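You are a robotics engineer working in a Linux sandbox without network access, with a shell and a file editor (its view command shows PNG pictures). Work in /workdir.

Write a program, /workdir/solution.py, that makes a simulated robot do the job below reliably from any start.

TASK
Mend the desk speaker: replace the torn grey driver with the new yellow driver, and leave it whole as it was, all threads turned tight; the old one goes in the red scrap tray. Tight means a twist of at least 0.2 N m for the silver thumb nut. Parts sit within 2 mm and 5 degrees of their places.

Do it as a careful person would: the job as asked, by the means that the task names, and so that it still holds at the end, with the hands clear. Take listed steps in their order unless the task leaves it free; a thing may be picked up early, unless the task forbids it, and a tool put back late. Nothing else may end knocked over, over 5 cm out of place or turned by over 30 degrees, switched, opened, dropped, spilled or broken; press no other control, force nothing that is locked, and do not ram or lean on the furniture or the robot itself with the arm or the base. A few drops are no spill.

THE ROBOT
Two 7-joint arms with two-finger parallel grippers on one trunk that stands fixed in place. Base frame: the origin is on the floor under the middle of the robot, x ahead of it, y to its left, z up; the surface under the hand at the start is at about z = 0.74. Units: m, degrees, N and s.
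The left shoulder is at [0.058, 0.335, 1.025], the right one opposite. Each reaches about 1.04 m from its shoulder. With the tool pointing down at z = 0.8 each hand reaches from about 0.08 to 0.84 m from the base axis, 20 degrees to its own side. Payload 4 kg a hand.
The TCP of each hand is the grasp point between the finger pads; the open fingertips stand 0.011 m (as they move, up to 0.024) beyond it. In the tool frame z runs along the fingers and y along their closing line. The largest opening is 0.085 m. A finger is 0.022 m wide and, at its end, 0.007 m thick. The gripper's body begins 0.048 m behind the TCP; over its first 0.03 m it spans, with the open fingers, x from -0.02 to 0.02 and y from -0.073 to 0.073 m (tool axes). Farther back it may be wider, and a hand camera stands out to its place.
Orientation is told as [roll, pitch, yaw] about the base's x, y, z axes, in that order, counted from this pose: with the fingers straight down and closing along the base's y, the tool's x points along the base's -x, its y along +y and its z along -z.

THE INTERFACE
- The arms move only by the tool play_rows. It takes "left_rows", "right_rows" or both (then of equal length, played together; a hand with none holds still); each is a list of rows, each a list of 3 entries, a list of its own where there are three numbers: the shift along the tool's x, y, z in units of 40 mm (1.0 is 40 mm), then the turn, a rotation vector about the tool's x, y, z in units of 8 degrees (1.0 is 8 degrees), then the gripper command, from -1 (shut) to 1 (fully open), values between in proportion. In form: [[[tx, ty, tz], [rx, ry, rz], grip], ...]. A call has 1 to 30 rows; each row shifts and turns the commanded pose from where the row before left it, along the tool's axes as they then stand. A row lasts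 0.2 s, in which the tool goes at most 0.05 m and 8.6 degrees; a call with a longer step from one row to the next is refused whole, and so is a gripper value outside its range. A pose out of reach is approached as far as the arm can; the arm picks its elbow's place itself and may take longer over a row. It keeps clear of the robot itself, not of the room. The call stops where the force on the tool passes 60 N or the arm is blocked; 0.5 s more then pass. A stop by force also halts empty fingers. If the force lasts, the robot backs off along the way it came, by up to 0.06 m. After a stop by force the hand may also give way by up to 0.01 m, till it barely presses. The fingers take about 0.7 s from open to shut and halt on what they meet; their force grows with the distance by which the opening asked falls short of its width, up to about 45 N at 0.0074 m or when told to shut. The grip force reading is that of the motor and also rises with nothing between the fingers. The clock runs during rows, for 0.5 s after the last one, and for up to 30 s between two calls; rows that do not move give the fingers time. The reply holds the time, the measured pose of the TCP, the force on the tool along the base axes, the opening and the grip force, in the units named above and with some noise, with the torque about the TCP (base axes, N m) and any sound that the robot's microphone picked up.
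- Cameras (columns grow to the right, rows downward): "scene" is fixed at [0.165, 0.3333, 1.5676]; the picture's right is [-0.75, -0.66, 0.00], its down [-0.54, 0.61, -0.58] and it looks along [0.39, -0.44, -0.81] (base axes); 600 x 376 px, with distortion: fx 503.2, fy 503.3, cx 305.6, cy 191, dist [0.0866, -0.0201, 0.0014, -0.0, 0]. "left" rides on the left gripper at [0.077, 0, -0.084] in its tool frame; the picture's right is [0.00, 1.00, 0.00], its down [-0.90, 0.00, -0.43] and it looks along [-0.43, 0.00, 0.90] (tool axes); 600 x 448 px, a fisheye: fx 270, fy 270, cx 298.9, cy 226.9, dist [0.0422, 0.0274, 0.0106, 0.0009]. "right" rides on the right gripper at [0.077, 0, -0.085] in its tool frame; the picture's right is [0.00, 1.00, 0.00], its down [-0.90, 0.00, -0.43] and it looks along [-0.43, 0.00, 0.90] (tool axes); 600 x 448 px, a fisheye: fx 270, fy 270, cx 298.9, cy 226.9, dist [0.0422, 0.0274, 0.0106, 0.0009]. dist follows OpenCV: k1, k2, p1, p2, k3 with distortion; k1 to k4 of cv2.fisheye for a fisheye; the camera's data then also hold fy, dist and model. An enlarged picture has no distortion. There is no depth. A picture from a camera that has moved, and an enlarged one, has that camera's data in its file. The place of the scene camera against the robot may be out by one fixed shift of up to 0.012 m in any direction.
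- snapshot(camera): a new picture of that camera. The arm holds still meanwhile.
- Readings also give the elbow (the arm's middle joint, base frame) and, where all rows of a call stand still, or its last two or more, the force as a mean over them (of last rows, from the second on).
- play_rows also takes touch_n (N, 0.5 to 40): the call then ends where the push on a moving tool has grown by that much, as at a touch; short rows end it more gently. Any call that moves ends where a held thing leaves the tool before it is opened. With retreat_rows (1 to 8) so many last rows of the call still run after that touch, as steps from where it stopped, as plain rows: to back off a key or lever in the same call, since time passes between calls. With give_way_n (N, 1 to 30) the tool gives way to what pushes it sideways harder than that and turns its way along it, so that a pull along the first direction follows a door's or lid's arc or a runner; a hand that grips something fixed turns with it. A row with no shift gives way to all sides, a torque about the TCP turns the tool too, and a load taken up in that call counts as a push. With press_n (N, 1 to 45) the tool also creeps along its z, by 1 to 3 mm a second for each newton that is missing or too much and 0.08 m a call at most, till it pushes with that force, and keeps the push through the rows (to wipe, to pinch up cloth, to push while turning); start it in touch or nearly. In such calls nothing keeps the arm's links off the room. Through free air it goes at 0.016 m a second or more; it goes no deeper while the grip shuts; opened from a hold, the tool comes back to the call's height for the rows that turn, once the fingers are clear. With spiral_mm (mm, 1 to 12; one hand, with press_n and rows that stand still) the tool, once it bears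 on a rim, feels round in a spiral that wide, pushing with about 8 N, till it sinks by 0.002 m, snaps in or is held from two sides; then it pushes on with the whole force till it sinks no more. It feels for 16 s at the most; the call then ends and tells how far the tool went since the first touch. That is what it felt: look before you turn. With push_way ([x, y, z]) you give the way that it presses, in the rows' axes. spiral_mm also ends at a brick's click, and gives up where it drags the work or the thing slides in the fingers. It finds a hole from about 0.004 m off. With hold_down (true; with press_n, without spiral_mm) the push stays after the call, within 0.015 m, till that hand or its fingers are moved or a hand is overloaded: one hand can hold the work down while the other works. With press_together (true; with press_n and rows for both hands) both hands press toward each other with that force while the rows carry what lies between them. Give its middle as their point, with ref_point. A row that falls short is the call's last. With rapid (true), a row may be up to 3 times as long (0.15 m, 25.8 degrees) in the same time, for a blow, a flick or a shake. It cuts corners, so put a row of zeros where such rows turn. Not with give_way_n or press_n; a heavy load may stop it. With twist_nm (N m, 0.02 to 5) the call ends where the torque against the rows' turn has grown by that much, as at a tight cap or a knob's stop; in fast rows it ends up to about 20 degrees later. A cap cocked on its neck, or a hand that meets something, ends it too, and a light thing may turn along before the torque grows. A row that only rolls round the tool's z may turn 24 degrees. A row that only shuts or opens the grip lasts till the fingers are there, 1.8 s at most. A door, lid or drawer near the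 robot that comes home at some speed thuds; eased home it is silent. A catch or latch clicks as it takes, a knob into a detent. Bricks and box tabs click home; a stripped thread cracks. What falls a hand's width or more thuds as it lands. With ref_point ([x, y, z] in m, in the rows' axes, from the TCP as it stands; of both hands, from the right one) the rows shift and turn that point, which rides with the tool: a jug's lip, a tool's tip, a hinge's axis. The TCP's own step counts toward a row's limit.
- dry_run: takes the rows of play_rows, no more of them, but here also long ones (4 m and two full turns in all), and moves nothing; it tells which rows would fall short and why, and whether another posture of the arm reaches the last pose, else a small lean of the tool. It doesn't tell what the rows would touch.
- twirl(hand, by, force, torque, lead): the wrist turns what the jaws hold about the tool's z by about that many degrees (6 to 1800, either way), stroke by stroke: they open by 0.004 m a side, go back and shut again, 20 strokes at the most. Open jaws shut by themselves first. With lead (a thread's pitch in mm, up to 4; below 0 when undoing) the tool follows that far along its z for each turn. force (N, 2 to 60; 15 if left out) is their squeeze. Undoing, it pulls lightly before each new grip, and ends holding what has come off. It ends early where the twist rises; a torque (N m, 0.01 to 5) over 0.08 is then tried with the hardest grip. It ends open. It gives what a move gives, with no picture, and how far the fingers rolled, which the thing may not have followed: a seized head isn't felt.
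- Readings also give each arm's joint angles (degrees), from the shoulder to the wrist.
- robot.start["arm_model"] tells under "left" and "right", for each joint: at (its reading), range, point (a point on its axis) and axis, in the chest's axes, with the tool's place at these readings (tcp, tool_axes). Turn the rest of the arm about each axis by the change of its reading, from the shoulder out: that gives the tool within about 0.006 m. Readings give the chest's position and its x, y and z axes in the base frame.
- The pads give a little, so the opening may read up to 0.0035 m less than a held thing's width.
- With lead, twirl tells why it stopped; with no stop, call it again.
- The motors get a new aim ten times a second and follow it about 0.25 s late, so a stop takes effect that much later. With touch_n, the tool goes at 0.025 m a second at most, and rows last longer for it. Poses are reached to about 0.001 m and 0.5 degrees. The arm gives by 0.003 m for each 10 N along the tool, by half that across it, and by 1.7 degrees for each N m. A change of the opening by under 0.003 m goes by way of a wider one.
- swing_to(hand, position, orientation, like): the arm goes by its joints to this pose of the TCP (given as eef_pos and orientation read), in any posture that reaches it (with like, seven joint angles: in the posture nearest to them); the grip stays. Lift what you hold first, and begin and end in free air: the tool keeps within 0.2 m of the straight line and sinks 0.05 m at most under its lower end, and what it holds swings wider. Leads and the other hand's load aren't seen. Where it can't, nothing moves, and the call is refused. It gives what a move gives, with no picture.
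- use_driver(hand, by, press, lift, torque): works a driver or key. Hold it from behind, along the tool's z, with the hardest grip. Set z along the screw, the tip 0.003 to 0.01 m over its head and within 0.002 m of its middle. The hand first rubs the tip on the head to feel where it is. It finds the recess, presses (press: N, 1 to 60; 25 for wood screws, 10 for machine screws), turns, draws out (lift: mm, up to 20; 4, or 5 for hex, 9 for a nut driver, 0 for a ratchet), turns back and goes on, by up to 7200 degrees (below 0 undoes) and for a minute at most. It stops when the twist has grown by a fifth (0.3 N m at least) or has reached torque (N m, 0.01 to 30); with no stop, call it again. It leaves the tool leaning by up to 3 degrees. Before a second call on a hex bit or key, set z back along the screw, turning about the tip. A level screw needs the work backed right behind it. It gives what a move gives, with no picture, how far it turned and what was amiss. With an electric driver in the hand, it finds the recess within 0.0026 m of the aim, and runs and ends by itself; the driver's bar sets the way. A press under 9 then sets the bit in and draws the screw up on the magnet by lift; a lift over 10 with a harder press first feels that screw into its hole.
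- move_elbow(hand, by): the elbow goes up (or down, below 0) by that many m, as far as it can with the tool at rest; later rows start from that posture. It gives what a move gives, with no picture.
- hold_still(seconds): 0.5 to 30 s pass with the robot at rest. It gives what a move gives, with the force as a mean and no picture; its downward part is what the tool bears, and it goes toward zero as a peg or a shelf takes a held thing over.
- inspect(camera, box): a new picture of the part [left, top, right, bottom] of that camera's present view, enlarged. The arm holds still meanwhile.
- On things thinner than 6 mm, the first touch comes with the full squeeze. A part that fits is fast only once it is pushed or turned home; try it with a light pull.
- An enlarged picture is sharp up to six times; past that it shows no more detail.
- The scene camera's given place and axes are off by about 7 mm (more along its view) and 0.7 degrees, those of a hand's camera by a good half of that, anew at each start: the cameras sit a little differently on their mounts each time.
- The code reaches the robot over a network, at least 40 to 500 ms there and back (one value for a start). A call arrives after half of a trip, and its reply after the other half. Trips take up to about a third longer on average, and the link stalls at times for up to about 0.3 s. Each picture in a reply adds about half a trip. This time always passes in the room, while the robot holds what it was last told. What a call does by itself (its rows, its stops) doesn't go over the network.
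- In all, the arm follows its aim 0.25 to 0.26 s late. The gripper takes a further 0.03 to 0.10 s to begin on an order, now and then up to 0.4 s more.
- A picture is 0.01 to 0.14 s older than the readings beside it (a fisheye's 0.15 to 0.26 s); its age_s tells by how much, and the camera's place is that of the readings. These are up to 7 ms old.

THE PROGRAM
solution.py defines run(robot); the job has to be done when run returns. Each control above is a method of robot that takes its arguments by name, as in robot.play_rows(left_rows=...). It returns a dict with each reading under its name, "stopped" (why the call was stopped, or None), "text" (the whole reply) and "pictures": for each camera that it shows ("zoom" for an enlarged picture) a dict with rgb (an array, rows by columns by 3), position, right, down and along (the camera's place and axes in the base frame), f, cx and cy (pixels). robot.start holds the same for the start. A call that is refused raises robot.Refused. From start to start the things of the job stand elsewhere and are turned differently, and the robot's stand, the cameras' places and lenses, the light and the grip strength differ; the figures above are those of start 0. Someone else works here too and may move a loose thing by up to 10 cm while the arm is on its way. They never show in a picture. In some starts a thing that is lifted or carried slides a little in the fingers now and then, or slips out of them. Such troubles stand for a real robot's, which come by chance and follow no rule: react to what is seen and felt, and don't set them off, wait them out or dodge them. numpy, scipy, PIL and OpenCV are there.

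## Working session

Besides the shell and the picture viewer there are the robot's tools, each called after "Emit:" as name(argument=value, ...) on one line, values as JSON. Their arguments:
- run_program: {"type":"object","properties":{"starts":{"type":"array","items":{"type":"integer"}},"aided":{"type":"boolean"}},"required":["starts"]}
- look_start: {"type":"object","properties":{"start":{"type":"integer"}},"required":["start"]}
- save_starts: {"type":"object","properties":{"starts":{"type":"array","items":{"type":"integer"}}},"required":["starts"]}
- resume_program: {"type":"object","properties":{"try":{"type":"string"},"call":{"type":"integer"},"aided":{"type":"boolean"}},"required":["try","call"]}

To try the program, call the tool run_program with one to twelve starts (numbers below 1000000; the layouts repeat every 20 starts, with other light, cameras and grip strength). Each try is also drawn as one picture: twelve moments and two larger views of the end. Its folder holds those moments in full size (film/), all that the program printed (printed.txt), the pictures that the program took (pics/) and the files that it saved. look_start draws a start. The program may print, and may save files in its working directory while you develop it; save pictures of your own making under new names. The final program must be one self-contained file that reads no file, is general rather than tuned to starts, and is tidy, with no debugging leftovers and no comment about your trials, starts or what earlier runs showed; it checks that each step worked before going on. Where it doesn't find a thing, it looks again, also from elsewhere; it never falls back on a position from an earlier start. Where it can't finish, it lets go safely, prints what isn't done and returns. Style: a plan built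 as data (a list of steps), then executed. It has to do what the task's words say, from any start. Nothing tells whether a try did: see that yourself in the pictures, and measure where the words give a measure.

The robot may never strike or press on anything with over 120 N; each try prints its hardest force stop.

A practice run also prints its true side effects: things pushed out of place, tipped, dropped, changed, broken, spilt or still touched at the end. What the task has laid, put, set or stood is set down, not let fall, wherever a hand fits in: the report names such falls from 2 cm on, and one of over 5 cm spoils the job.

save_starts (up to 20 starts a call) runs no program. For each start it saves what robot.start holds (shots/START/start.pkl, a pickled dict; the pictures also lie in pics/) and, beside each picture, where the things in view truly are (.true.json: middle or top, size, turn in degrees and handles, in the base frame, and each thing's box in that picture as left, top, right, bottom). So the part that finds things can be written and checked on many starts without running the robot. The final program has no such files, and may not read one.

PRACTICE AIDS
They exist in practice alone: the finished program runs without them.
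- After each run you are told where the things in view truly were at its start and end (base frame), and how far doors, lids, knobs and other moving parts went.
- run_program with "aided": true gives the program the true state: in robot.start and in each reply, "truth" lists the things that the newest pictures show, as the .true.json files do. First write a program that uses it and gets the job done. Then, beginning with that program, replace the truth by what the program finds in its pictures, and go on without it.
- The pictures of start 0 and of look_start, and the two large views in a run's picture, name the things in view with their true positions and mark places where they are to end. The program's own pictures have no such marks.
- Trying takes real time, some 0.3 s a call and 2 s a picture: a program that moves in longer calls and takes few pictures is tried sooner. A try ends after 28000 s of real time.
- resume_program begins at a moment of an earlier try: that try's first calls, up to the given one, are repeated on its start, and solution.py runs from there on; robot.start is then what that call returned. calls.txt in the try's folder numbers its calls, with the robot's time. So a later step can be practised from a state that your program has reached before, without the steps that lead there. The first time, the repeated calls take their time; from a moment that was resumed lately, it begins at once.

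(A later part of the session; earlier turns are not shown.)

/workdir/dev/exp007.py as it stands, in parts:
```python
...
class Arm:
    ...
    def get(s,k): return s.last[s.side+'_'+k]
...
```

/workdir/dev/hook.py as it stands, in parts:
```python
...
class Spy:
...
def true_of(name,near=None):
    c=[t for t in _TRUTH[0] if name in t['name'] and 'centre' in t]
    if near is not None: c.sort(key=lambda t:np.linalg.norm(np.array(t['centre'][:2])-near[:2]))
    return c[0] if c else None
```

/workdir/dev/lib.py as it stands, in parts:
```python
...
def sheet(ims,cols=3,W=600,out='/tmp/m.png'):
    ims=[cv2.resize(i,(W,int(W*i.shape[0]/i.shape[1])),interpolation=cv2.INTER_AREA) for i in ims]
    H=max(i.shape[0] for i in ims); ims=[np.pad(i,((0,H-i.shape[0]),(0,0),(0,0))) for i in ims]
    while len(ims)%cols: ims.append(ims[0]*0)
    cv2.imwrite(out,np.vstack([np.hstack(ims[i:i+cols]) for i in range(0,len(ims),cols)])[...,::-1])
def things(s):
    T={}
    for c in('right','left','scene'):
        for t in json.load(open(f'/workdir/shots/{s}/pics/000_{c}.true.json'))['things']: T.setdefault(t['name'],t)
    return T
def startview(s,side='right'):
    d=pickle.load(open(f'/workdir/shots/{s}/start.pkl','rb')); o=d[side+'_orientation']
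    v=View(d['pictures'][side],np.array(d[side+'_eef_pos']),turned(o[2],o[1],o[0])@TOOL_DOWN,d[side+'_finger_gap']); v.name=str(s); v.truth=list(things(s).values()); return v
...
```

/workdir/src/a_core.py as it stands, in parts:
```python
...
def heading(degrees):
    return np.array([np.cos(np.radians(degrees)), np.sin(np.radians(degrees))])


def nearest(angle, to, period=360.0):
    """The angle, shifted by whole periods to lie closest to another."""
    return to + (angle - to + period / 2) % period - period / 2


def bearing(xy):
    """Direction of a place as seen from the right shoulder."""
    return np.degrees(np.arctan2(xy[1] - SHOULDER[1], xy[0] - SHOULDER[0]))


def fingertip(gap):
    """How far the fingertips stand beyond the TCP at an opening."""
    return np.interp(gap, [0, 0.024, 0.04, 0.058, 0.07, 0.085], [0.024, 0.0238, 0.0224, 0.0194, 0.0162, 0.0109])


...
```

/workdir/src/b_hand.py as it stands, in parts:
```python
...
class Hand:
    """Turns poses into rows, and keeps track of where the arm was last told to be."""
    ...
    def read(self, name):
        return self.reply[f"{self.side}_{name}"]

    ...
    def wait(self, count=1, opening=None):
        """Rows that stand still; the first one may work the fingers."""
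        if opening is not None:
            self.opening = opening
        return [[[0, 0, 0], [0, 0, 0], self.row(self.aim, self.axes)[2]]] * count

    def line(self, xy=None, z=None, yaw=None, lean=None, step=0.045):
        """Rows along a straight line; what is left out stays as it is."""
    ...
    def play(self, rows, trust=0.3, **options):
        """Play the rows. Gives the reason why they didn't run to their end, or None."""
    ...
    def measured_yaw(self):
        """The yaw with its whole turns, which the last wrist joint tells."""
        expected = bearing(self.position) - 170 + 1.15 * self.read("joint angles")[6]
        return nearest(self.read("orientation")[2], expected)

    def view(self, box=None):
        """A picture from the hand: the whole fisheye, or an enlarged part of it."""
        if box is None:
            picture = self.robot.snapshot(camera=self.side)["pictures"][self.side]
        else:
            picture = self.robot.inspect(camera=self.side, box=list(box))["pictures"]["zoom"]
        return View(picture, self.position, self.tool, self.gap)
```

```bash
cd /workdir && cat runs/012_start0/printed.txt | cut -c1-200 | head -90; cat shots/0/pics/000_right.true.json | head -c 2500
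```

```text
  1 run         308.5 [ 0.4245 -0.0644  0.9983] y-180 e [ 0.1  0.4 -1.7] [-0.3  0.2  0. ] F [-0.3, -0.5, -0.1] T -0.05 g 0.0852 0.1 j7 -49.6 el -0.2952  
  2 above       311.6 [ 0.4373 -0.2405  0.8017] y-190 e [-1.7 -0.5  0.9] [0. 0. 0.] F [0.6, 0.2, -0.5] T 0.01 g 0.0326 0.1 j7 -44.7 el -0.3482  
   part [   0.4394   -0.24      0.74      0.        0.     -190.    ] 1.0 [0.439, -0.24, 0.744] -84.0 0
  4 down        314.0 [ 0.4385 -0.2408  0.7647] y-190 e [-0.9 -0.8 -0.6] [ 0.   0.1 -0.1] F [0.0, 0.4, -0.6] T 0.03 g 0.0326 0.0 j7 -46.8 el -0.3371  
  5 grip        315.3 [ 0.4386 -0.2408  0.7649] y-190 e [-0.5 -0.5 -0.2] [ 0.   0.1 -0.1] F [-0.2, 0.2, 0.7] T -0.02 g 0.0186 44.6 j7 -46.8 el -0.3371  
   off 0.0006751593979148201
== wash (0, 0) again
  7 hover       319.1 [0.5204 0.0114 0.8869] y-190 e [ 0.8 -2.2 -0.4] [0. 0. 0.] F [0.0, 0.4, 0.3] T 0.0 g 0.0186 44.7 j7 -59.5 el -0.2133  
   cab [  0.5165  -0.0574   0.74     0.       0.     -92.136 ] 0.96 [0.516, -0.056, 0.796]
   held [-0.3  0.5 18.9] 1
  9 fine        321.0 [0.5189 0.0132 0.8795] y-190 e [ 0.4 -0.5 -0.8] [ 0.   0.1 -0.1] F [-0.4, -0.7, -0.2] T 0.04 g 0.0186 44.8 j7 -59.9 el -0.2078  
 10 insert      322.9 [0.5191 0.0148 0.8634] y-190 e [0.6 1.1 0.1] [ 0.   0.1 -0.1] F [0.0, -0.6, 0.2] T 0.01 g 0.0186 45.1 j7 -60.3 el -0.2057  
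   bottom 0.8381 [0.6 1.1]
== wash (1, 0) again
 11 hover       324.6 [0.5195 0.0148 0.8876] y-190 e [0.3 1.2 0.3] [ 0.   0.  -0.1] F [-0.4, 0.1, -0.3] T -0.02 g 0.0186 44.9 j7 -59.6 el -0.2118  
   cab [  0.517   -0.0572   0.74     0.       0.     -92.3351] 0.89 [0.516, -0.056, 0.796]
   held [-0.5 -0.1 19.6] 1
 13 fine        326.5 [0.5207 0.014  0.8798] y-190 e [ 0.4  0.2 -0.5] [ 0.   0.1 -0.1] F [0.6, 0.6, 0.8] T -0.02 g 0.0186 44.9 j7 -59.6 el -0.2078  
 14 insert      328.2 [0.5197 0.0149 0.8742] y-190 e [-0.6  1.1 10.9] [ 0.   0.1 -0.1] F [0.0, -0.6, -0.1] T -0.01 g 0.0186 44.3 j7 -59.7 el -0.2081 STOP in row 5 (right hand): the force on the tool c
   bottom 0.8489 [0.4 1.1]
 15 insert      329.5 [0.5196 0.0149 0.8741] y-190 e [-0.1  0.  10.8] [-0.1 -0.2 -0. ] F [-0.6, -0.5, 1.1] T -0.02 g 0.0186 44.9 j7 -59.9 el -0.2051 STOP in row 3 (right hand): the force on the tool c
   bottom 0.8488 [0.3 1.1]
 16 insert      330.8 [0.5195 0.015  0.8741] y-190 e [-0.1  0.1 10.8] [-0.1 -0.2 -0. ] F [-0.3, 0.7, 0.2] T 0.01 g 0.0186 45.2 j7 -59.9 el -0.2073 STOP in row 3 (right hand): the force on the tool cha
   bottom 0.8488 [0.2 1.2]
== wash (0, 1) give
 17 hover       332.4 [0.5201 0.0137 0.8867] y-190 e [ 0.2 -0.  -0.6] [0.1 0.3 0.4] F [0.2, -0.1, 0.3] T -0.04 g 0.0186 44.3 j7 -58.6 el -0.2086  
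   cab [  0.517   -0.057    0.74     0.       0.     -92.3094] 0.92 [0.516, -0.056, 0.796]
   held [-0.  -0.2 19.7] 1
 19 fine        334.4 [0.5189 0.0148 0.8805] y-190 e [-0.3 -0.2  0.2] [0.1 0.3 0.4] F [0.2, -0.1, -0.8] T 0.01 g 0.0186 44.7 j7 -58.9 el -0.2128  
 20 insert      336.2 [0.5189 0.0155 0.8736] y-190 e [-0.3  0.5 10.3] [-0.2 -0.3 -0.1] F [0.0, -0.5, 0.6] T 0.04 g 0.0186 45.1 j7 -59.8 el -0.2066 STOP in row 6 (right hand): the force on the tool cha
   bottom 0.8483 [-0.3  1.5]
      >  | stopped in row 6 (right hand): the force on the tool changed by as much as was asked; the commanded pose now lies on the row's line, as far along as the tool got
== wash (0, 1.8) spiral
 21 hover       337.9 [0.5198 0.0137 0.8871] y-190 e [-0.  -0.2 -0.2] [ 0.2  0.1 -0. ] F [0.2, 1.0, 0.9] T 0.03 g 0.0186 45.1 j7 -58.9 el -0.2094  
   cab [  0.5169  -0.0571   0.74     0.       0.     -92.26  ] 0.93 [0.516, -0.056, 0.796]
   held [ 0.2 -0.3 19.1] 1
 23 fine        339.8 [0.5191 0.0156 0.8804] y-190 e [ 0.1 -0.1  0.1] [ 0.2  0.1 -0. ] F [-0.6, -0.7, 0.3] T -0.01 g 0.0186 44.8 j7 -59.2 el -0.208  
 24 insert      341.3 [0.519  0.0166 0.8749] y-190 e [ 0.   0.9 11.6] [-0.1 -0.2 -0. ] F [0.2, -0.8, 1.2] T 0.04 g 0.0186 44.9 j7 -59.6 el -0.2021 STOP in row 5 (right hand): the force on the tool cha
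   bottom 0.8496 [0.  2.7]
 25 spiral      348.5 [0.5179 0.0151 0.8359] y-190 e [ -1.1  -1.5 -39. ] [-0.7  0.1 -0.1] F [-0.9, 0.3, 0.7] T -0.02 g 0.0186 45.1 j7 -60.4 el -0.1965 STOP in row 1 (right hand): it sank and bears aga
      >  | stopped in row 1 (right hand): it sank and bears again, or is held from two sides; the commanded pose is now the measured one
   bottom 0.8106 [-1.1  1.2]
== wash (-2.5, 0) spiral
 26 hover       350.4 [0.5196 0.0137 0.8876] y-190 e [-0.1 -0.1  0.3] [-0.1 -0.1 -0.1] F [-0.2, 0.7, -0.2] T 0.01 g 0.0186 44.7 j7 -58.6 el -0.2078  
   cab [  0.5169  -0.0569   0.74     0.       0.     -92.2952] 0.93 [0.516, -0.056, 0.796]
   held [-0.7 -0.2 19.6] 0
 28 fine        352.3 [0.517  0.0137 0.8802] y-190 e [ 0.4 -0.4 -0.1] [-0.1 -0.1 -0.1] F [0.6, -0.4, -0.1] T 0.04 g 0.0186 44.7 j7 -58.9 el -0.2034  
 29 insert      353.9 [0.5165 0.0143 0.8748] y-190 e [-0.1  0.2 11.5] [-0.1 -0.3 -0.1] F [0.7, 1.2, 0.2] T -0.02 g 0.0186 44.9 j7 -59.1 el -0.2033 STOP in row 5 (right hand): the force on the tool cha
   bottom 0.8495 [-2.6  0.2]
 30 spiral      359.2 [0.5173 0.0145 0.836 ] y-190 e [  0.8   0.2 -38.8] [-0.5 -0.1  0.2] F [0.0, 0.5, -0.2] T 0.01 g 0.0186 45.2 j7 -59.9 el -0.1936 STOP in row 1 (right hand): it sank and bears agai
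      >  | stopped in row 1 (right hand): it sank and bears again, or is held from two sides; the commanded pose is now the measured one
   bottom 0.8107 [-1.8  0.4]
 31 over        362.5 [ 0.4381 -0.2403  0.7721] y-190 e [-0.9 -0.3 -1.2] [0.  0.1 0.1] F [0.9, -0.3, 0.6] T 0.01 g 0.0186 44.8 j7 -42.4 el -0.329  
 32 set         364.2 [ 0.4389 -0.2402  0.7641] y-190 e [ 0.2 -0.1  3.8] [-0.1  0.2  0.1] F [0.3, -0.3, 0.6] T 0.03 g 0.0186 44.8 j7 -42.7 el -0.3224 STOP in row 5 (right hand): the force on the tool 
 33 free        366.3 [ 0.4377 -0.2397  0.9007] y-190 e [-1.2  0.5  0.7] [ 0.3 -0.1  0. ] F [0.9, 0.3, 0.1] T 0.01 g 0.0331 0.1 j7 -34.3 el -0.3469  
 34 above       368.8 [ 0.3883 -0.2196  0.8057] y-200 e [-0.7  0.4  0.1] [-0.1 -0.2 -0.2] F [0.4, 0.1, 0.3] T 0.05 g 0.0386 0.1 j7 -54.4 el -0.3081  
   part [   0.3897   -0.2206    0.74      0.        0.     -200.    ] 1.0 [0.389, -0.22, 0.747] 130.0 0
 36 down        371.4 [ 0.3905 -0.2203  0.7652] y-200 e [ 0.8  0.3 -0.4] [-0.  -0.1 -0.2] F [-0.4, -0.2, 0.5] T -0.03 g 0.0386 0.0 j7 -56.3 el -0.29  
 37 grip        372.6 [ 0.3906 -0.2202  0.7663] y-200 e [0.6 0.3 0.8] [-0.1 -0.2 -0.1] F [0.3, 0.5, 1.5] T -0.01 g 0.0261 44.6 j7 -56.3 el -0.2922  
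   off -0.0007819583935609743
== nut (0, 0) again
 39 hover       376.2 [ 0.5156 -0.0781  0.8867] y-200 e [-0.4  1.8 -0.9] [-0.  -0.1 -0.2] F [-0.5, -0.1, 0.1] T 0.02 g 0.0261 44.6 j7 -59.7 el -0.2543  
   cab [  0.5166  -0.0572   0.74     0.       0.     -92.2061] 0.94 [0.515, -0.056, 0.796]
   held [-1.6  0.5 19.7] 1
 41 fine        378.2 [ 0.517  -0.0814  0.8801] y-200 e [ 0.6 -0.9 -0.5] [-0.  -0.1 -0.2] F [-0.1, -0.5, 0.0] T -0.03 g 0.0261 44.6 j7 -59.4 el -0.2564  
 42 insert      379.5 [ 0.5171 -0.0811  0.8776] y-200 e [ 0.7 -0.6  8. ] [-0.  -0.1 -0.1] F [-0.5, -0.1, 0.5] T 0.01 g 0.0261 44.2 j7 -59.4 el -0.2552 STOP in row 3 (right hand): the force on the tool
   bottom 0.8520 [ 0.7 -0.6]
 43 insert      380.9 [ 0.517  -0.0807  0.8771] y-200 e [-0.1  0.4  7.5] [0.4 0.2 0.4] F [-0.8, 0.5, 1.5] T 0.0 g 0.0261 44.8 j7 -58.7 el -0.2569 STOP in row 3 (right hand): the force on the tool chan
   bottom 0.8515 [ 0.6 -0.2]
 44 insert      382.1 [ 0.5167 -0.0806  0.8767] y-200 e [-0.3  0.1  7.1] [-0.  -0.1 -0. ] F [-0.6, -0.1, 0.3] T 0.02 g 0.0261 44.5 j7 -59.1 el -0.2523 STOP in row 3 (right hand): the force on the tool
   bottom 0.8511 [ 0.3 -0.1]
== nut (0.7, 0) give
 45 hover       383.8 [ 0.5162 -0.0802  0.8879] y-200 e [ 0.5 -0.   0.3] [-0.4  0.1 -0.3] F [-0.9, 0.1, 1.2] T 0.01 g 0.0261 44.8 j7 -59.4 el -0.2553  
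   cab [  0.5165  -0.057    0.74     0.       0.     -92.1945] 0.95 [0.515, -0.056, 0.796]
   held [-1.2  0.1 19.9] 1
 47 fine        385.9 [ 0.5178 -0.0804  0.8811] y-200 e [ 0.7 -0.1  0.5] [-0.4  0.1 -0.3] F [0.0, 0.5, -0.9] T 0.0 g 0.0261 44.6 j7 -59.4 el -0.2527  
 48 insert      387.4 [ 0.517  -0.0805  0.8772] y-200 e [-0.1 -0.2  7.6] [ 0.  -0.2  0.2] F [-0.1, -0.3, -0.5] T -0.01 g 0.0261 45.1 j7 -59.0 el -0.2545 STOP in row 4 (right hand): the force on the to
   bottom 0.8516 [ 0.6 -0.2]
      >  | stopped in row 4 (right hand): the force on the tool changed by as much as was asked; the commanded pose now lies on the row's line, as far along as the tool got
== nut (0, 1.2) spiral
 49 hover       389.1 [ 0.516  -0.0796  0.8864] y-200 e [ 0.4  0.4 -1.2] [ 0.  -0.2  0.2] F [1.1, -0.9, -0.2] T 0.02 g 0.0261 44.7 j7 -58.9 el -0.2547  
   cab [  0.5166  -0.0571   0.74     0.       0.     -92.1884] 0.95 [0.515, -0.056, 0.796]
   held [-1.2 -0.2 19.4] 1
 51 fine        391.0 [ 0.5158 -0.0788  0.8804] y-200 e [-0.6  0.3 -0.2] [ 0.  -0.2  0.2] F [0.0, 0.2, -0.3] T 0.02 g 0.0261 44.6 j7 -59.1 el -0.2498  
 52 insert      392.8 [ 0.5159 -0.0797  0.8722] y-200 e [-0.5 -0.6  2.6] [-0.1  0.3 -0.1] F [1.1, 0.6, -0.6] T 0.01 g 0.0261 45.3 j7 -59.2 el -0.2499 STOP in row 4 (right hand): the force on the tool 
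   bottom 0.8466 [-0.5  0.6]
 53 spiral      408.6 [ 0.5071 -0.0839  0.8716] y-203 e [-8.8 -4.2 -0.6] [ 0.3 -1.6 -3.2] F [2.6, -5.0, 6.6] T -0.04 g 0.0261 44.6 j7 -62.3 el -0.2505  
      > 
   bottom 0.8460 [-9.3 -3.6]
== nut (-2, 0) spiral
{"time_s": 0.0, "things": [{"name": "wooden speaker cabinet", "centre": [0.513, -0.054, 0.796], "size": [0.2, 0.11, 0.112], "yaw": -93.0, "tilt": 0, "foot_top_z": [0.74, 0.852], "box": [339, 132, 493, 225]}, {"name": "new yellow driver", "centre": [0.542, -0.27, 0.758], "size": [0.056, 0.056, 0.036], "yaw": -107.0, "tilt": 0, "foot_top_z": [0.74, 0.776], "box": [248, 177, 286, 215]}, {"name": "black clamp plate", "centre": [0.514, -0.03, 0.82], "size": [0.122, 0.06, 0.004], "yaw": -93.0, "tilt": 0, "foot_top_z": [0.818, 0.822], "box": [397, 162, 482, 209]}, {"name": "silver grille", "centre": [0.514, -0.03, 0.826], "size": [0.122, 0.057, 0.009], "yaw": -93.0, "tilt": 0, "foot_top_z": [0.822, 0.831], "box": [398, 164, 486, 214]}, {"name": "red rubber washer", "centre": [0.516, 0.017, 0.835], "size": [0.02, 0.02, 0.009], "yaw": -93.0, "tilt": 0, "foot_top_z": [0.831, 0.84], "box": [467, 187, 479, 202]}, {"name": "red rubber washer", "centre": [0.511, -0.077, 0.835], "size": [0.02, 0.02, 0.009], "yaw": -93.0, "tilt": 0, "foot_top_z": [0.831, 0.84], "box": [406, 181, 417, 194]}, {"name": "silver thumb nut", "centre": [0.516, 0.017, 0.847], "size": [0.026, 0.026, 0.014], "yaw": -93.0, "tilt": 0, "foot_top_z": [0.84, 0.854], "box": [471, 188, 492, 209]}, {"name": "silver thumb nut", "centre": [0.511, -0.077, 0.847], "size": [0.026, 0.026, 0.014], "yaw": -93.0, "tilt": 0, "foot_top_z": [0.84, 0.854], "box": [408, 181, 431, 204]}, {"name": "torn grey driver", "centre": [0.514, -0.03, 0.8], "size": [0.056, 0.056, 0.036], "yaw": -93.0, "tilt":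 0, "foot_top_z": [0.782, 0.818], "box": [428, 172, 457, 205]}, {"name": "scrap", "top": [0.61, 0.205, 0.744], "size": [0.114, 0.114], "yaw": -90.0}, {"name": "red scrap tray", "centre": [0.61, 0.205, 0.755], "size": [0.12, 0.12, 0.03], "yaw": -90.0, "tilt": 0, "foot_top_z": [0.74, 0.77], "box": [485, 198, 551, 262]}, {"name": "desk speaker leaflet", "centre": [0.716, -0.103, 0.873], "size": [0.42, 0.193, 0.265], "yaw": -89.0, "tilt": 0, "foot_top_z": [0.74, 1.005], "box": [223, 232, 521, 436]}, {"name": "red silicone pad", "centre": [0.425, 0.405, 0.744], "size": [0.056, 0.104, 0.008], "yaw": 0.0, "tilt": 0, "foot_top_z": [0.74, 0.748], "box": [581, 126, 625, 164]}, {"name": "press plate", "centre": [0.595, 0.415, 0.757], "size": [0.13, 0.14, 0.034], "yaw": -90.0, "tilt": 0, "foot_top_z": [0.74, 0.774], "box": [552, 188, 609, 250]}, {"name": "yellow buffer", "centre": [0.442, 0.55, 0.746], "size": [0.02, 0.02, 0.012], "yaw": -
```

View /workdir/start0/pics/000_scene.png

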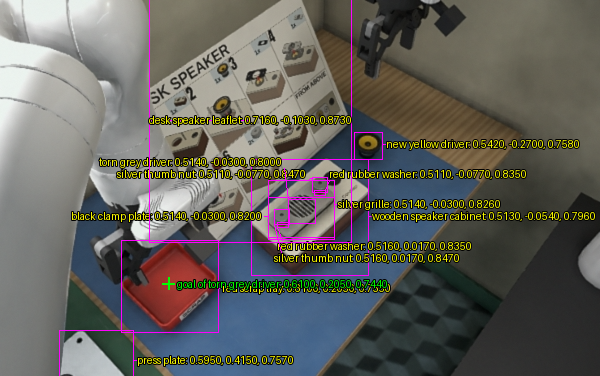

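View /workdir/start0/pics/000_right.png

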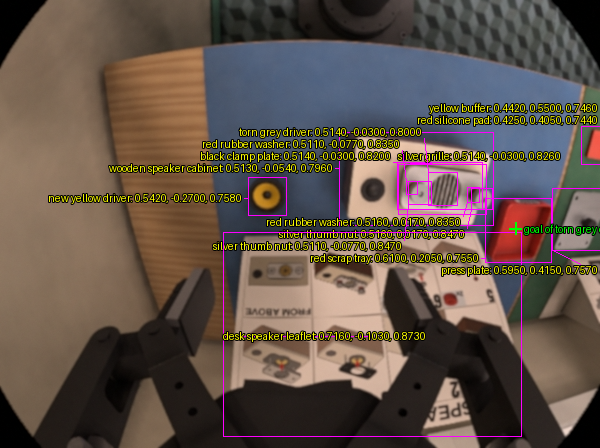

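```bash
cd /workdir/dev && cat exp007.py | cut -c1-260; python3 - <<'E'
from lib import *
for s in range(20):
    T=things(s)
    def f(n):
        t=T.get(n); 
        return '%-26s'%('(%.3f %.3f %4.0f t%d)'%(*t['centre'][:2],t['yaw'],t['tilt']) if t else '-')
    print(s,f('wooden speaker cabinet'),f('new yellow driver'),f('red scrap tray'),f('desk speaker leaflet'),[ (n,t['centre'][:2]) for n,t in T.items() if 'centre' in t and t['centre'][1]<0.33 and not any(k in n for k in('cabinet','driver','tray','leaflet','clamp','grille','washer','thumb'))])
E
```

```text
import numpy as np, cv2, pickle, os
from scipy.spatial.transform import Rotation as Rot
from scipy.optimize import least_squares
np.set_printoptions(precision=4, suppress=True, linewidth=160)
R0=np.diag([-1.0,1,-1]); Z=[0,0,0]
def ori(yaw,lean=0): return Rot.from_euler('yz',[lean,yaw],degrees=True).as_matrix()@R0
def G(gap): return float(np.clip(gap/0.085*2-1,-1,1))
def tip(g): return float(np.interp(g,[0,.024,.04,.058,.07,.085],[.024,.0238,.0224,.0194,.0162,.0109]))
def unit(d): return np.array([np.cos(np.radians(d)),np.sin(np.radians(d))])
def az(p): return np.degrees(np.arctan2(p[1]+0.335,p[0]-0.058))
class Arm:
    def __init__(s,robot,side):
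        s.r,s.side,s.last,s.grip=robot,side,robot.start,1.0
        s.p,s.R=s.pose(); s.yaw=s.last[side+'_orientation'][2]; s.lean=0
    def pose(s): return np.array(s.last[s.side+'_eef_pos']),Rot.from_euler('xyz',s.last[s.side+'_orientation'],degrees=True).as_matrix()@R0
    def get(s,k): return s.last[s.side+'_'+k]
    def seg(s,p=None,yaw=None,lean=None,gap=None,step=0.045):
        p=s.p if p is None else np.array(p,float); yaw=s.yaw if yaw is None else yaw; lean=s.lean if lean is None else lean
        if gap is not None: s.grip=G(gap)
        d=np.linalg.norm(p-s.p); rows=[]
        if d<0.003 and abs(yaw-s.yaw)>9 and lean==s.lean==0:
            E=ori(s.yaw); rows.append([list(s.R.T@(p-s.p)*[1,1,0]/0.04),list(Rot.from_matrix(s.R.T@E).as_rotvec(degrees=True)/8),s.grip])
            n=int(np.ceil(abs(yaw-s.yaw)/22))
            rows+=[[[0,0,-(p[2]-s.p[2])/n/0.04],[0,0,-(yaw-s.yaw)/n/8],s.grip] for i in range(n)]
        else:
            n=int(max(1,np.ceil(d/step),np.ceil(np.hypot(yaw-s.yaw,lean-s.lean)/7.8))); R=s.R
            for i in range(1,n+1):
                Rn=ori(s.yaw+(yaw-s.yaw)*i/n,s.lean+(lean-s.lean)*i/n)
                rows.append([list(R.T@(p-s.p)/n/0.04),list(Rot.from_matrix(R.T@Rn).as_rotvec(degrees=True)/8),s.grip]); R=Rn
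        s.p,s.yaw,s.lean,s.R=p,yaw,lean,ori(yaw,lean)
        return [[[float(v) for v in a],[float(v) for v in b],g] for a,b,g in rows]
    def still(s,gap=None,n=1):
        if gap is not None: s.grip=G(gap)
        return [[Z,Z,s.grip]]*n
    def play(s,rows,tag='',leak=0.3,**kw):
        for i in range(0,len(rows),30):
            s.last=s.r.play_rows(**{s.side+'_rows':rows[i:i+30]},**kw)
            if s.last['stopped']: break
        p,R=s.pose(); l=s.last
        print('%-9s'%tag,l['time'],p,'err',np.round((p-s.p)*1e3,1),np.round(Rot.from_matrix(R@s.R.T).as_rotvec(degrees=True),1),'F',s.get('ft_force'),'Tz',s.get('wrist_torque')[2],'gap',s.get('finger_gap'),s.get('grasp_force'),'j7',s.get('joint angles')[6],'el
        if l['stopped']:
            s.yaw+=Rot.from_matrix(R@s.R.T).as_rotvec(degrees=True)[2]; s.p=p; s.R=R
        else:
            s.p=s.p+leak*(p-s.p); s.R=Rot.from_rotvec(leak*Rot.from_matrix(R@s.R.T).as_rotvec()).as_matrix()@s.R
        return l
    def go(s,p=None,yaw=None,lean=None,gap=None,step=0.045,tag='',**kw): return s.play(s.seg(p,yaw,lean,gap,step),tag,**kw)
    def z(s,z): return [s.p[0],s.p[1],z]
class View:
    def __init__(s,p):
        s.pic=p; s.img=cv2.GaussianBlur(p['rgb'].astype(np.float32),(0,0),1.0)
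        s.R=Rot.from_matrix(np.column_stack([p['right'],p['down'],p['along']])).as_matrix(); s.p=np.array(p['position'])
    def project(s,X,m):
        R=s.R@Rot.from_rotvec(m[3:]).as_matrix(); c=(X-(s.p+s.R@m[:3]))@R
        return np.stack([s.pic['cx']+s.pic['f']*c[...,0]/c[...,2],s.pic['cy']+s.pic['f']*c[...,1]/c[...,2]],-1)
def ring(r,cx,z,n=40,cy=0):
    a=np.linspace(0,2*np.pi,n,endpoint=False); N=np.stack([np.cos(a),np.sin(a),0*a],1)
    return N*r+[cx,cy,z],N
def rect(l,w,z,n=25,r=0.01,cx=0):
    P=[];N=[]
    for sx in(1,-1):
        for t in np.linspace(-w/2+r,w/2-r,n): P.append([cx+sx*l/2,t,z]);N.append([sx,0,0])
        for t in np.linspace(-l/2+r,l/2-r,n): P.append([cx+t,sx*w/2,z]);N.append([0,sx,0])
    return np.array(P),np.array(N,float)
def place(q,P,N):
    R=Rot.from_euler('z',q[2]).as_matrix(); return P@R.T+[q[0],q[1],0],N@R.T
def edges(v,m,P,N,w,reach):
    uv=v.project(P,m); T=np.cross([0,0,1],N)
    t=v.project(P+1e-4*T,m)-uv; n=np.stack([t[:,1],-t[:,0]],1); n/=np.linalg.norm(n,axis=1,keepdims=True)
    d=v.project(P+1e-4*N,m)-uv; sc=(d*n).sum(1)/1e-4; n*=np.sign(sc)[:,None]; sc=abs(sc)
    K=int(np.ceil(reach*np.median(sc)*2))+3; s=np.arange(-K,K+1)*0.5
    S=(uv[:,None]+s[None,:,None]*n[:,None]).astype(np.float32)
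    pr=cv2.remap(v.img,S[...,0],S[...,1],cv2.INTER_LINEAR,borderMode=cv2.BORDER_REPLICATE)@np.array(w,np.float32)
    g=pr[:,:-4]-pr[:,4:]; s=s[2:-2]
    i=np.clip(g.argmax(1),1,len(s)-2); k=np.arange(len(P)); a,b,c=g[k,i-1],g[k,i],g[k,i+1]
    off=s[i]+0.25*np.clip((a-c)/np.minimum(a-2*b+c,-1e-6),-2,2)
    return uv+off[:,None]*n,n,b*((uv>3)&(uv<596)).all(1),sc
CAB=[(rect(.2,.11,.812),[1,0.3,-0.3],1),(ring(.017,.071,.8125,cy=.012),[-.33]*3,0)]
def fitcab(V,q,m,cal=False,reaches=(0.004,0.002,0.001)):
    x=np.r_[q,m]
    for reach in reaches:
        obs=[]
        for v in V:
            for (P0,N0),w,sil in CAB:
                P,N=place(x,P0,N0); uv,n,b,sc=edges(v,x[3:],P,N,w,reach); ok=b>8
                if sil: ok&=((v.p-P)*N).sum(1)<0
                obs.append((v,P0[ok],uv[ok],n[ok]))
        x0=x.copy()
        def raw(y):
            y=y if cal else np.r_[y,m]
            return np.concatenate([((v.project(place(y,P,P)[0],y[3:])-uv)*n).sum(1) for v,P,uv,n in obs])
        def res(y):
            r=raw(y); c=reach*400; return np.r_[np.sign(r)*c*np.sqrt(np.log1p((r/c)**2)),(y-x0[:len(y)])*20]
        y=least_squares(res,x if cal else x[:3],x_scale=1e-3).x; x[:len(y)]=y
    r=raw(y); print('   cab',x[:2],np.degrees(x[2]).round(2),'inl',(abs(r)<1).sum(),len(r),np.median(abs(r)).round(2),*((x[3:6]*1e3,np.degrees(x[6:])) if cal else ()))
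    return x[:3],x[3:]
class Job:
    def __init__(s,robot):
        s.r=robot; s.a=Arm(robot,'right'); s.n=0
    def pic(s,tag,box=(150,60,450,360),show=()):
        r=s.r.inspect(camera='right',box=list(box)) if box else s.r.snapshot(camera='right')
        p=list(r['pictures'].values())[0]
        pickle.dump(dict(pic=p,truth=r.get('truth'),last={k:v for k,v in s.a.last.items() if k!='pictures'},mount=getattr(s,'m',None)),open('z_%s.pkl'%tag,'wb'))
        s.truth=r.get('truth',[])
        for t in s.truth:
            if any(n in t['name'] for n in show) and 'centre' in t: print('      ',t['name'],t['centre'],t['yaw'],t['tilt'])
        return View(p)
    def at(s,d): return s.q[:2]+d*unit(np.degrees(s.q[2]))
    def psi(s):
        n=az(s.at(-0.024))-180; t=np.degrees(s.q[2]); return n+(t-n+90)%180-90
    def relook(s,tag,show=()):
        s.q,_=fitcab([s.pic(tag,show=show)],s.q,s.m)
    def save(s,tag):
        a=s.a; pickle.dump(dict(q=s.q,m=s.m,p=a.p,R=a.R,yaw=a.yaw,grip=a.grip,time=a.last['time']),open('s_%s.pkl'%tag,'wb'))
    def load(s,f):
        d=pickle.load(open(f,'rb')); a=s.a; s.q,s.m,a.p,a.R,a.yaw,a.grip=d['q'],d['m'],d['p'],d['R'],d['yaw'],d['grip']
    def park(s,name,xy,yaw,drop,w,zt=0.90,z0=0.74):
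        a=s.a
        a.play(a.seg(a.z(zt),step=0.02),'lift'); s.pic('hand_'+name,(150,100,450,400))
        a.play(a.seg([*xy,zt],yaw)+a.seg([*xy,z0+drop+0.006]),'over')
        a.go([*xy,z0+drop-0.004],step=0.002,touch_n=3,tag='set'); print('   set at',a.p[2]-drop)
        a.play(a.still(w+0.012)+a.seg(a.z(z0+drop+0.045)),'free'); s.pic('table_'+name,(150,100,450,400))
        a.go(a.z(zt),tag='up')
SP={'nutA':(0.39,-0.22),'nutB':(0.39,-0.27),'washA':(0.44,-0.24),'washB':(0.44,-0.29),'grille':(0.372,-0.05),'plate':(0.385,0.11)}
def run(robot):
    j=Job(robot); a=j.a; b=Arm(robot,'left')
    b.go([0.33,0.42,1.08],tag='left')
    j.q=np.array([0.513,-0.054,np.radians(-93)]); j.m=np.zeros(6)
    c=j.q[:2]; n=az(c)-180; V=[]
    for i,(dy,z,back,side,lean) in enumerate([(90,0.97,0.03,0.05,0),(30,0.91,0.0,-0.04,0),(-30,0.91,0.06,0.0,12),(-90,0.97,0.0,-0.05,0)]):
        y=n+dy; a.go([*(c+back*unit(y)+side*unit(y+90)),z],y,lean,tag='cal'); V.append(j.pic('cal%d'%i,(130,30,470,370)))
    j.q,j.m=fitcab(V,j.q,j.m,True,(0.012,0.006,0.003,0.0015,0.001))
    for name,d in (('nutA',0.023),('nutB',-0.071)):
        y0=az(j.at(d))-360; z=0.840+0.002+tip(0.026)
        a.go([*j.at(d),0.90],y0,0,0.038,tag='above'); j.relook('above_'+name)
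        xy=j.at(d); a.go([*xy,z],step=0.01,tag='down')
        for k in range(12):
            z+=0.00075
            a.play(a.still(0 if k==0 else 0.0235)+a.seg([*xy,z],y0+270),'stroke',leak=0.15)
            if k>=6:
                r=a.go([*xy,z+0.010],step=0.002,touch_n=3,tag='pull')
                if not r['stopped']: break
            a.play(a.still(0.033)+a.seg([*xy,z],y0),'back')
        a.play(a.still(0),'squeeze')
        j.park(name,SP[name],j.psi(),0.002+tip(0.026),0.026)
    for name,d,w,z0,up in (('washA',0.023,0.02,0.831,0.0015),('washB',-0.071,0.02,0.831,0.0015),('grille',-0.024,0.057,0.822,0.002),('plate',-0.024,0.06,0.818,0.0)):
        a.go([*j.at(d),0.90],j.psi(),0,w+0.014,tag='above'); j.relook('above_'+name,('grille','plate','washer','cab'))
        drop=up+tip(w); a.go([*j.at(d),z0+drop],step=0.015,tag='down')
        a.play(a.still(0),'grip')
        j.park(name,SP[name],j.psi(),drop,w)
    a.go([*j.at(-0.024),0.90],j.psi(),0,0.07,tag='above'); j.relook('above_old',('driver','cab'))
    drop=0.0308+tip(0.056); a.go([*j.at(-0.024),0.782+drop],lean=0,step=0.015,tag='down'); a.play(a.still(0),'grip')
    a.play(a.seg(a.z(0.93),step=0.02),'lift'); j.pic('hand_old',(150,100,450,400))
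    t=np.array([0.59,0.185]); a.go([*t,0.93],az(t)-180,8,tag='to tray'); j.pic('over_tray',None)
    a.go([*t,0.744+drop+0.01],tag='low'); a.go([*t,0.744+drop-0.006],step=0.002,touch_n=3,tag='set')
    a.play(a.still(0.068)+a.seg(a.z(0.90)),'free'); j.pic('tray',show=('driver',))
    a.go([*j.at(-0.024),0.92],j.psi(),0,0.085,tag='above'); j.relook('empty')
    a.go([0.42,-0.06,1.03],-180,tag='overview'); j.pic('overview',None,('nut','washer','grille','clamp','driver','cab')); j.pic('overview_zoom',(60,0,540,300))
    j.save('apart')
0 (0.513 -0.054  -93 t0)     (0.542 -0.270 -107 t0)     (0.610 0.205  -90 t0)      (0.716 -0.103  -89 t0)     []
1 (0.435 -0.152 -135 t0)     (0.447 -0.336 -103 t0)     (0.510 0.105  -90 t0)      (0.671 -0.181  -91 t0)     [('press plate', [0.495, 0.315]), ('red silicone pad', [0.325, 0.305])]
2 (0.449 -0.020 -101 t0)     (0.476 -0.258  -97 t0)     (0.560 0.205  -90 t0)      (0.727 -0.121  -94 t0)     []
3 (0.490 -0.166  -91 t0)     (0.516 -0.300  -82 t0)     (0.487 0.077 -170 t0)      (0.687 -0.079  -87 t0)     []
4 (0.438 -0.020  -68 t0)     (0.549 -0.202  -79 t0)     (0.560 0.205  -90 t0)      (0.742 0.012  -92 t0)      []
5 (0.386 -0.219  -65 t0)     (0.512 -0.338  -90 t0)     (0.428 0.063   55 t0)      (0.668 -0.147  -88 t0)     []
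6 (0.450 -0.242 -116 t0)     (0.474 -0.383 -101 t0)     (0.462 -0.030  -17 t0)     (0.688 -0.155  -93 t0)     [('red silicone pad', [0.325, 0.255]), ('press plate', [0.495, 0.265])]
7 (0.409 -0.090 -100 t0)     (0.480 -0.182  -77 t0)     (0.431 0.127  103 t0)      (0.686 -0.084 -101 t0)     []
8 (0.430 -0.160  -23 t0)     -                          (0.423 0.092  -76 t0)      (0.693 -0.075  -89 t0)     []
9 (0.391 -0.182 -130 t0)     (0.460 -0.327  -82 t0)     (0.445 0.035   33 t0)      (0.673 -0.222  -94 t0)     []
10 (0.500 -0.313  -21 t10)    (0.605 -0.333  -79 t8)     (0.517 -0.132   27 t0)     (0.786 -0.224  -88 t0)     []
11 (0.393 -0.134 -140 t0)     (0.374 -0.346 -113 t0)     (0.510 0.105  -90 t0)      (0.681 -0.184  -87 t0)     [('press plate', [0.495, 0.315]), ('red silicone pad', [0.325, 0.305])]
12 (0.392 -0.186 -140 t0)     (0.449 -0.421  -90 t0)     (0.510 0.005  -90 t0)      (0.683 -0.196  -90 t0)     [('press plate', [0.495, 0.215]), ('red silicone pad', [0.325, 0.205])]
13 (0.438 -0.146 -122 t0)     (0.465 -0.349  -97 t0)     (0.510 0.105  -90 t0)      (0.694 -0.126  -89 t0)     [('press plate', [0.495, 0.315]), ('red silicone pad', [0.325, 0.305])]
14 (0.403 -0.348  -68 t0)     (0.453 -0.466  -91 t0)     (0.419 -0.073  180 t0)     (0.646 -0.244  -78 t0)     [('red silicone pad', [0.325, 0.205]), ('press plate', [0.495, 0.215])]
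15 (0.470 -0.215 -107 t0)     (0.494 -0.365 -103 t0)     (0.455 0.035   58 t0)      (0.681 -0.140  -92 t0)     [('red silicone pad', [0.325, 0.305]), ('press plate', [0.495, 0.315])]
16 (0.511 -0.113  -50 t0)     (0.650 -0.356  -91 t0)     (0.560 0.155  -90 t0)      (0.737 -0.053  -91 t0)     []
17 (0.493 -0.196 -128 t0)     (0.520 -0.348 -110 t0)     (0.517 0.079  -58 t0)      (0.732 0.004  -90 t0)      []
18 (0.379 -0.212  -73 t0)     (0.507 -0.368  -89 t0)     (0.510 0.055  -90 t0)      (0.695 -0.143  -89 t0)     [('red silicone pad', [0.325, 0.255]), ('press plate', [0.495, 0.265])]
19 (0.433 -0.024  -89 t0)     (0.513 -0.228  -84 t0)     (0.560 0.155  -90 t0)      (0.671 -0.142  -91 t0)     []
```

```bash
cd /workdir/dev && python3 - <<'E'
from lib import *
ims=[]
for s in range(20):
    v=startview(s); im=v.data['rgb'].copy(); cv2.putText(im,str(s),(10,40),0,1.3,(0,255,0),3); ims.append(im)
sheet(ims,5,380)
E
```

```text
(no output)
```

View /tmp/m.png

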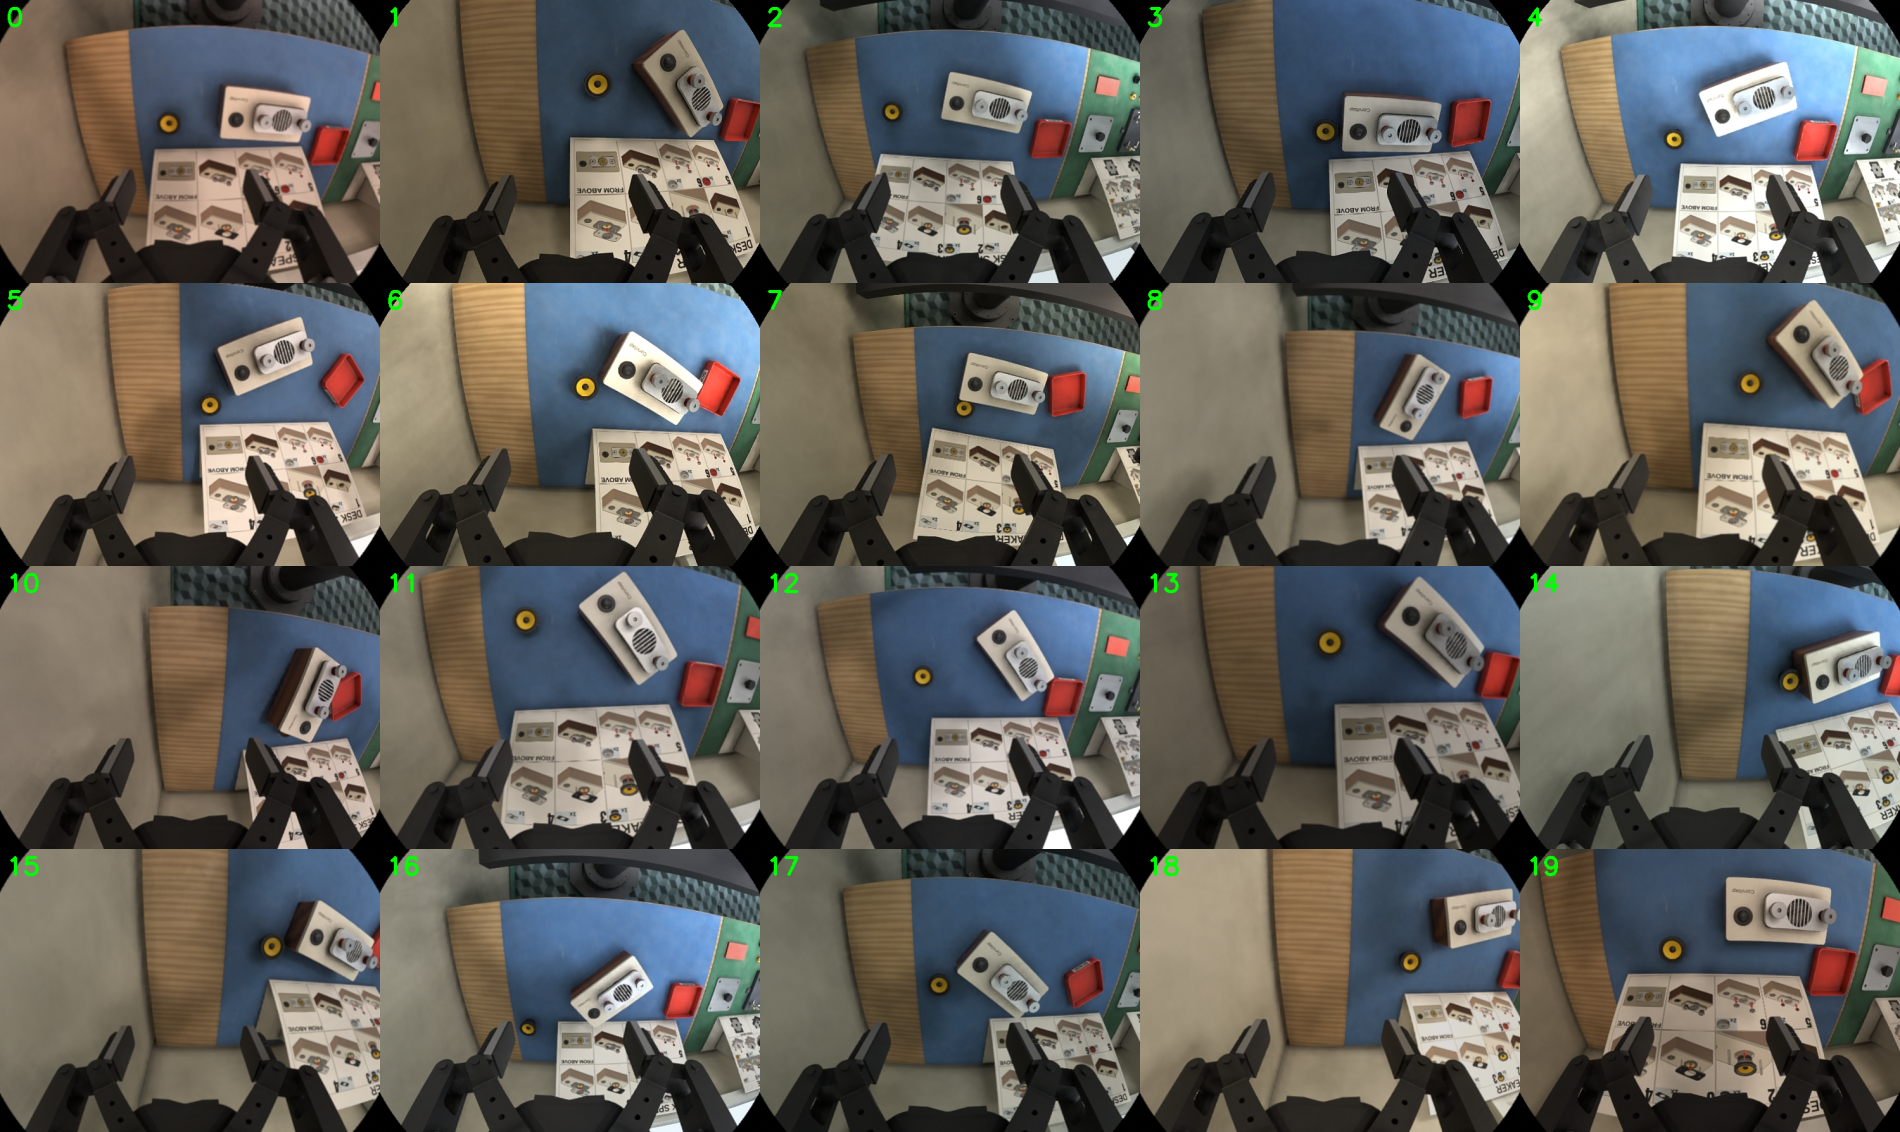

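```bash
cd /workdir && cat > dev/exp014.py <<'E'
def run(robot):
    robot=Spy(robot); h=Hand(robot,'right'); h.yaw=h.measured_yaw()
    l=Hand(robot,'left'); l.measured_yaw=lambda:l.read('orientation')[2]; l.play(l.line([.33,.42],1.08))
    _TRUTH[0]=robot.start['truth']; h.view(None,'start')
    cab=true_of('cabinet'); c=np.array(cab['centre'][:2]); yaw=cab['yaw']; d=heading(yaw)
    nut=true_of('silver thumb',c+.03*d); print(cab,nut)
    y=nearest(yaw+90,bearing(c)-245,180); z=nut['centre'][2]-.007+.002+fingertip(.026)
    h.opening=.042
    h.play(h.line(z=1.0)+h.line(nut['centre'],1.0,y)+h.line(z=z+.04)+h.wait(2)); h.view(None,'above')
    h.play(h.line(z=z,step=.005),touch_n=6); h.play(h.wait(1,0)+h.wait(2),trust=0)
    for k in range(3):
        h.play(h.line(z=h.aim[2]+.02,step=.005)+h.wait(3)); h.view(None,'lift'); print(true_of('cabinet'),true_of('yellow driver'))
    p=h.aim[:2].copy()
    h.play(h.line(p+(-.04*d if cab['tilt'] else [-.02,-.13]),step=.01)+h.wait(3)); h.view(None,'aside'); print(true_of('cabinet'),true_of('yellow driver'))
    h.play(h.line(z=.86,step=.005),touch_n=6); h.play(h.wait(1,.04)+h.line(z=1.0)+h.line(c,yaw=-180+bearing(c))+h.wait(3)); h.view(None,'end'); print(true_of('cabinet'),true_of('yellow driver'))
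E
cat src/a_core.py src/b_hand.py src/c_find.py dev/hook.py dev/exp014.py > solution.py; cat dev/pk.py
```

```text
import sys,pickle,numpy as np,cv2
def sheet(files,cols=4,W=450,out='/tmp/m.png'):
    ims=[]
    for f in files:
        im=pickle.load(open(f,'rb'))['pic']['rgb']; c=np.zeros((600,600,3),np.uint8); c[:im.shape[0],:im.shape[1]]=im
        c=cv2.resize(c,(W,W),interpolation=cv2.INTER_AREA); cv2.putText(c,f.split('/')[-1][2:-4],(4,14),0,0.5,(0,255,0),1); ims.append(c)
    while len(ims)%cols: ims.append(ims[0]*0)
    cv2.imwrite(out,np.vstack([np.hstack(ims[i:i+cols]) for i in range(0,len(ims),cols)])[...,::-1])
if __name__=='__main__': sheet(sys.argv[1:])
```

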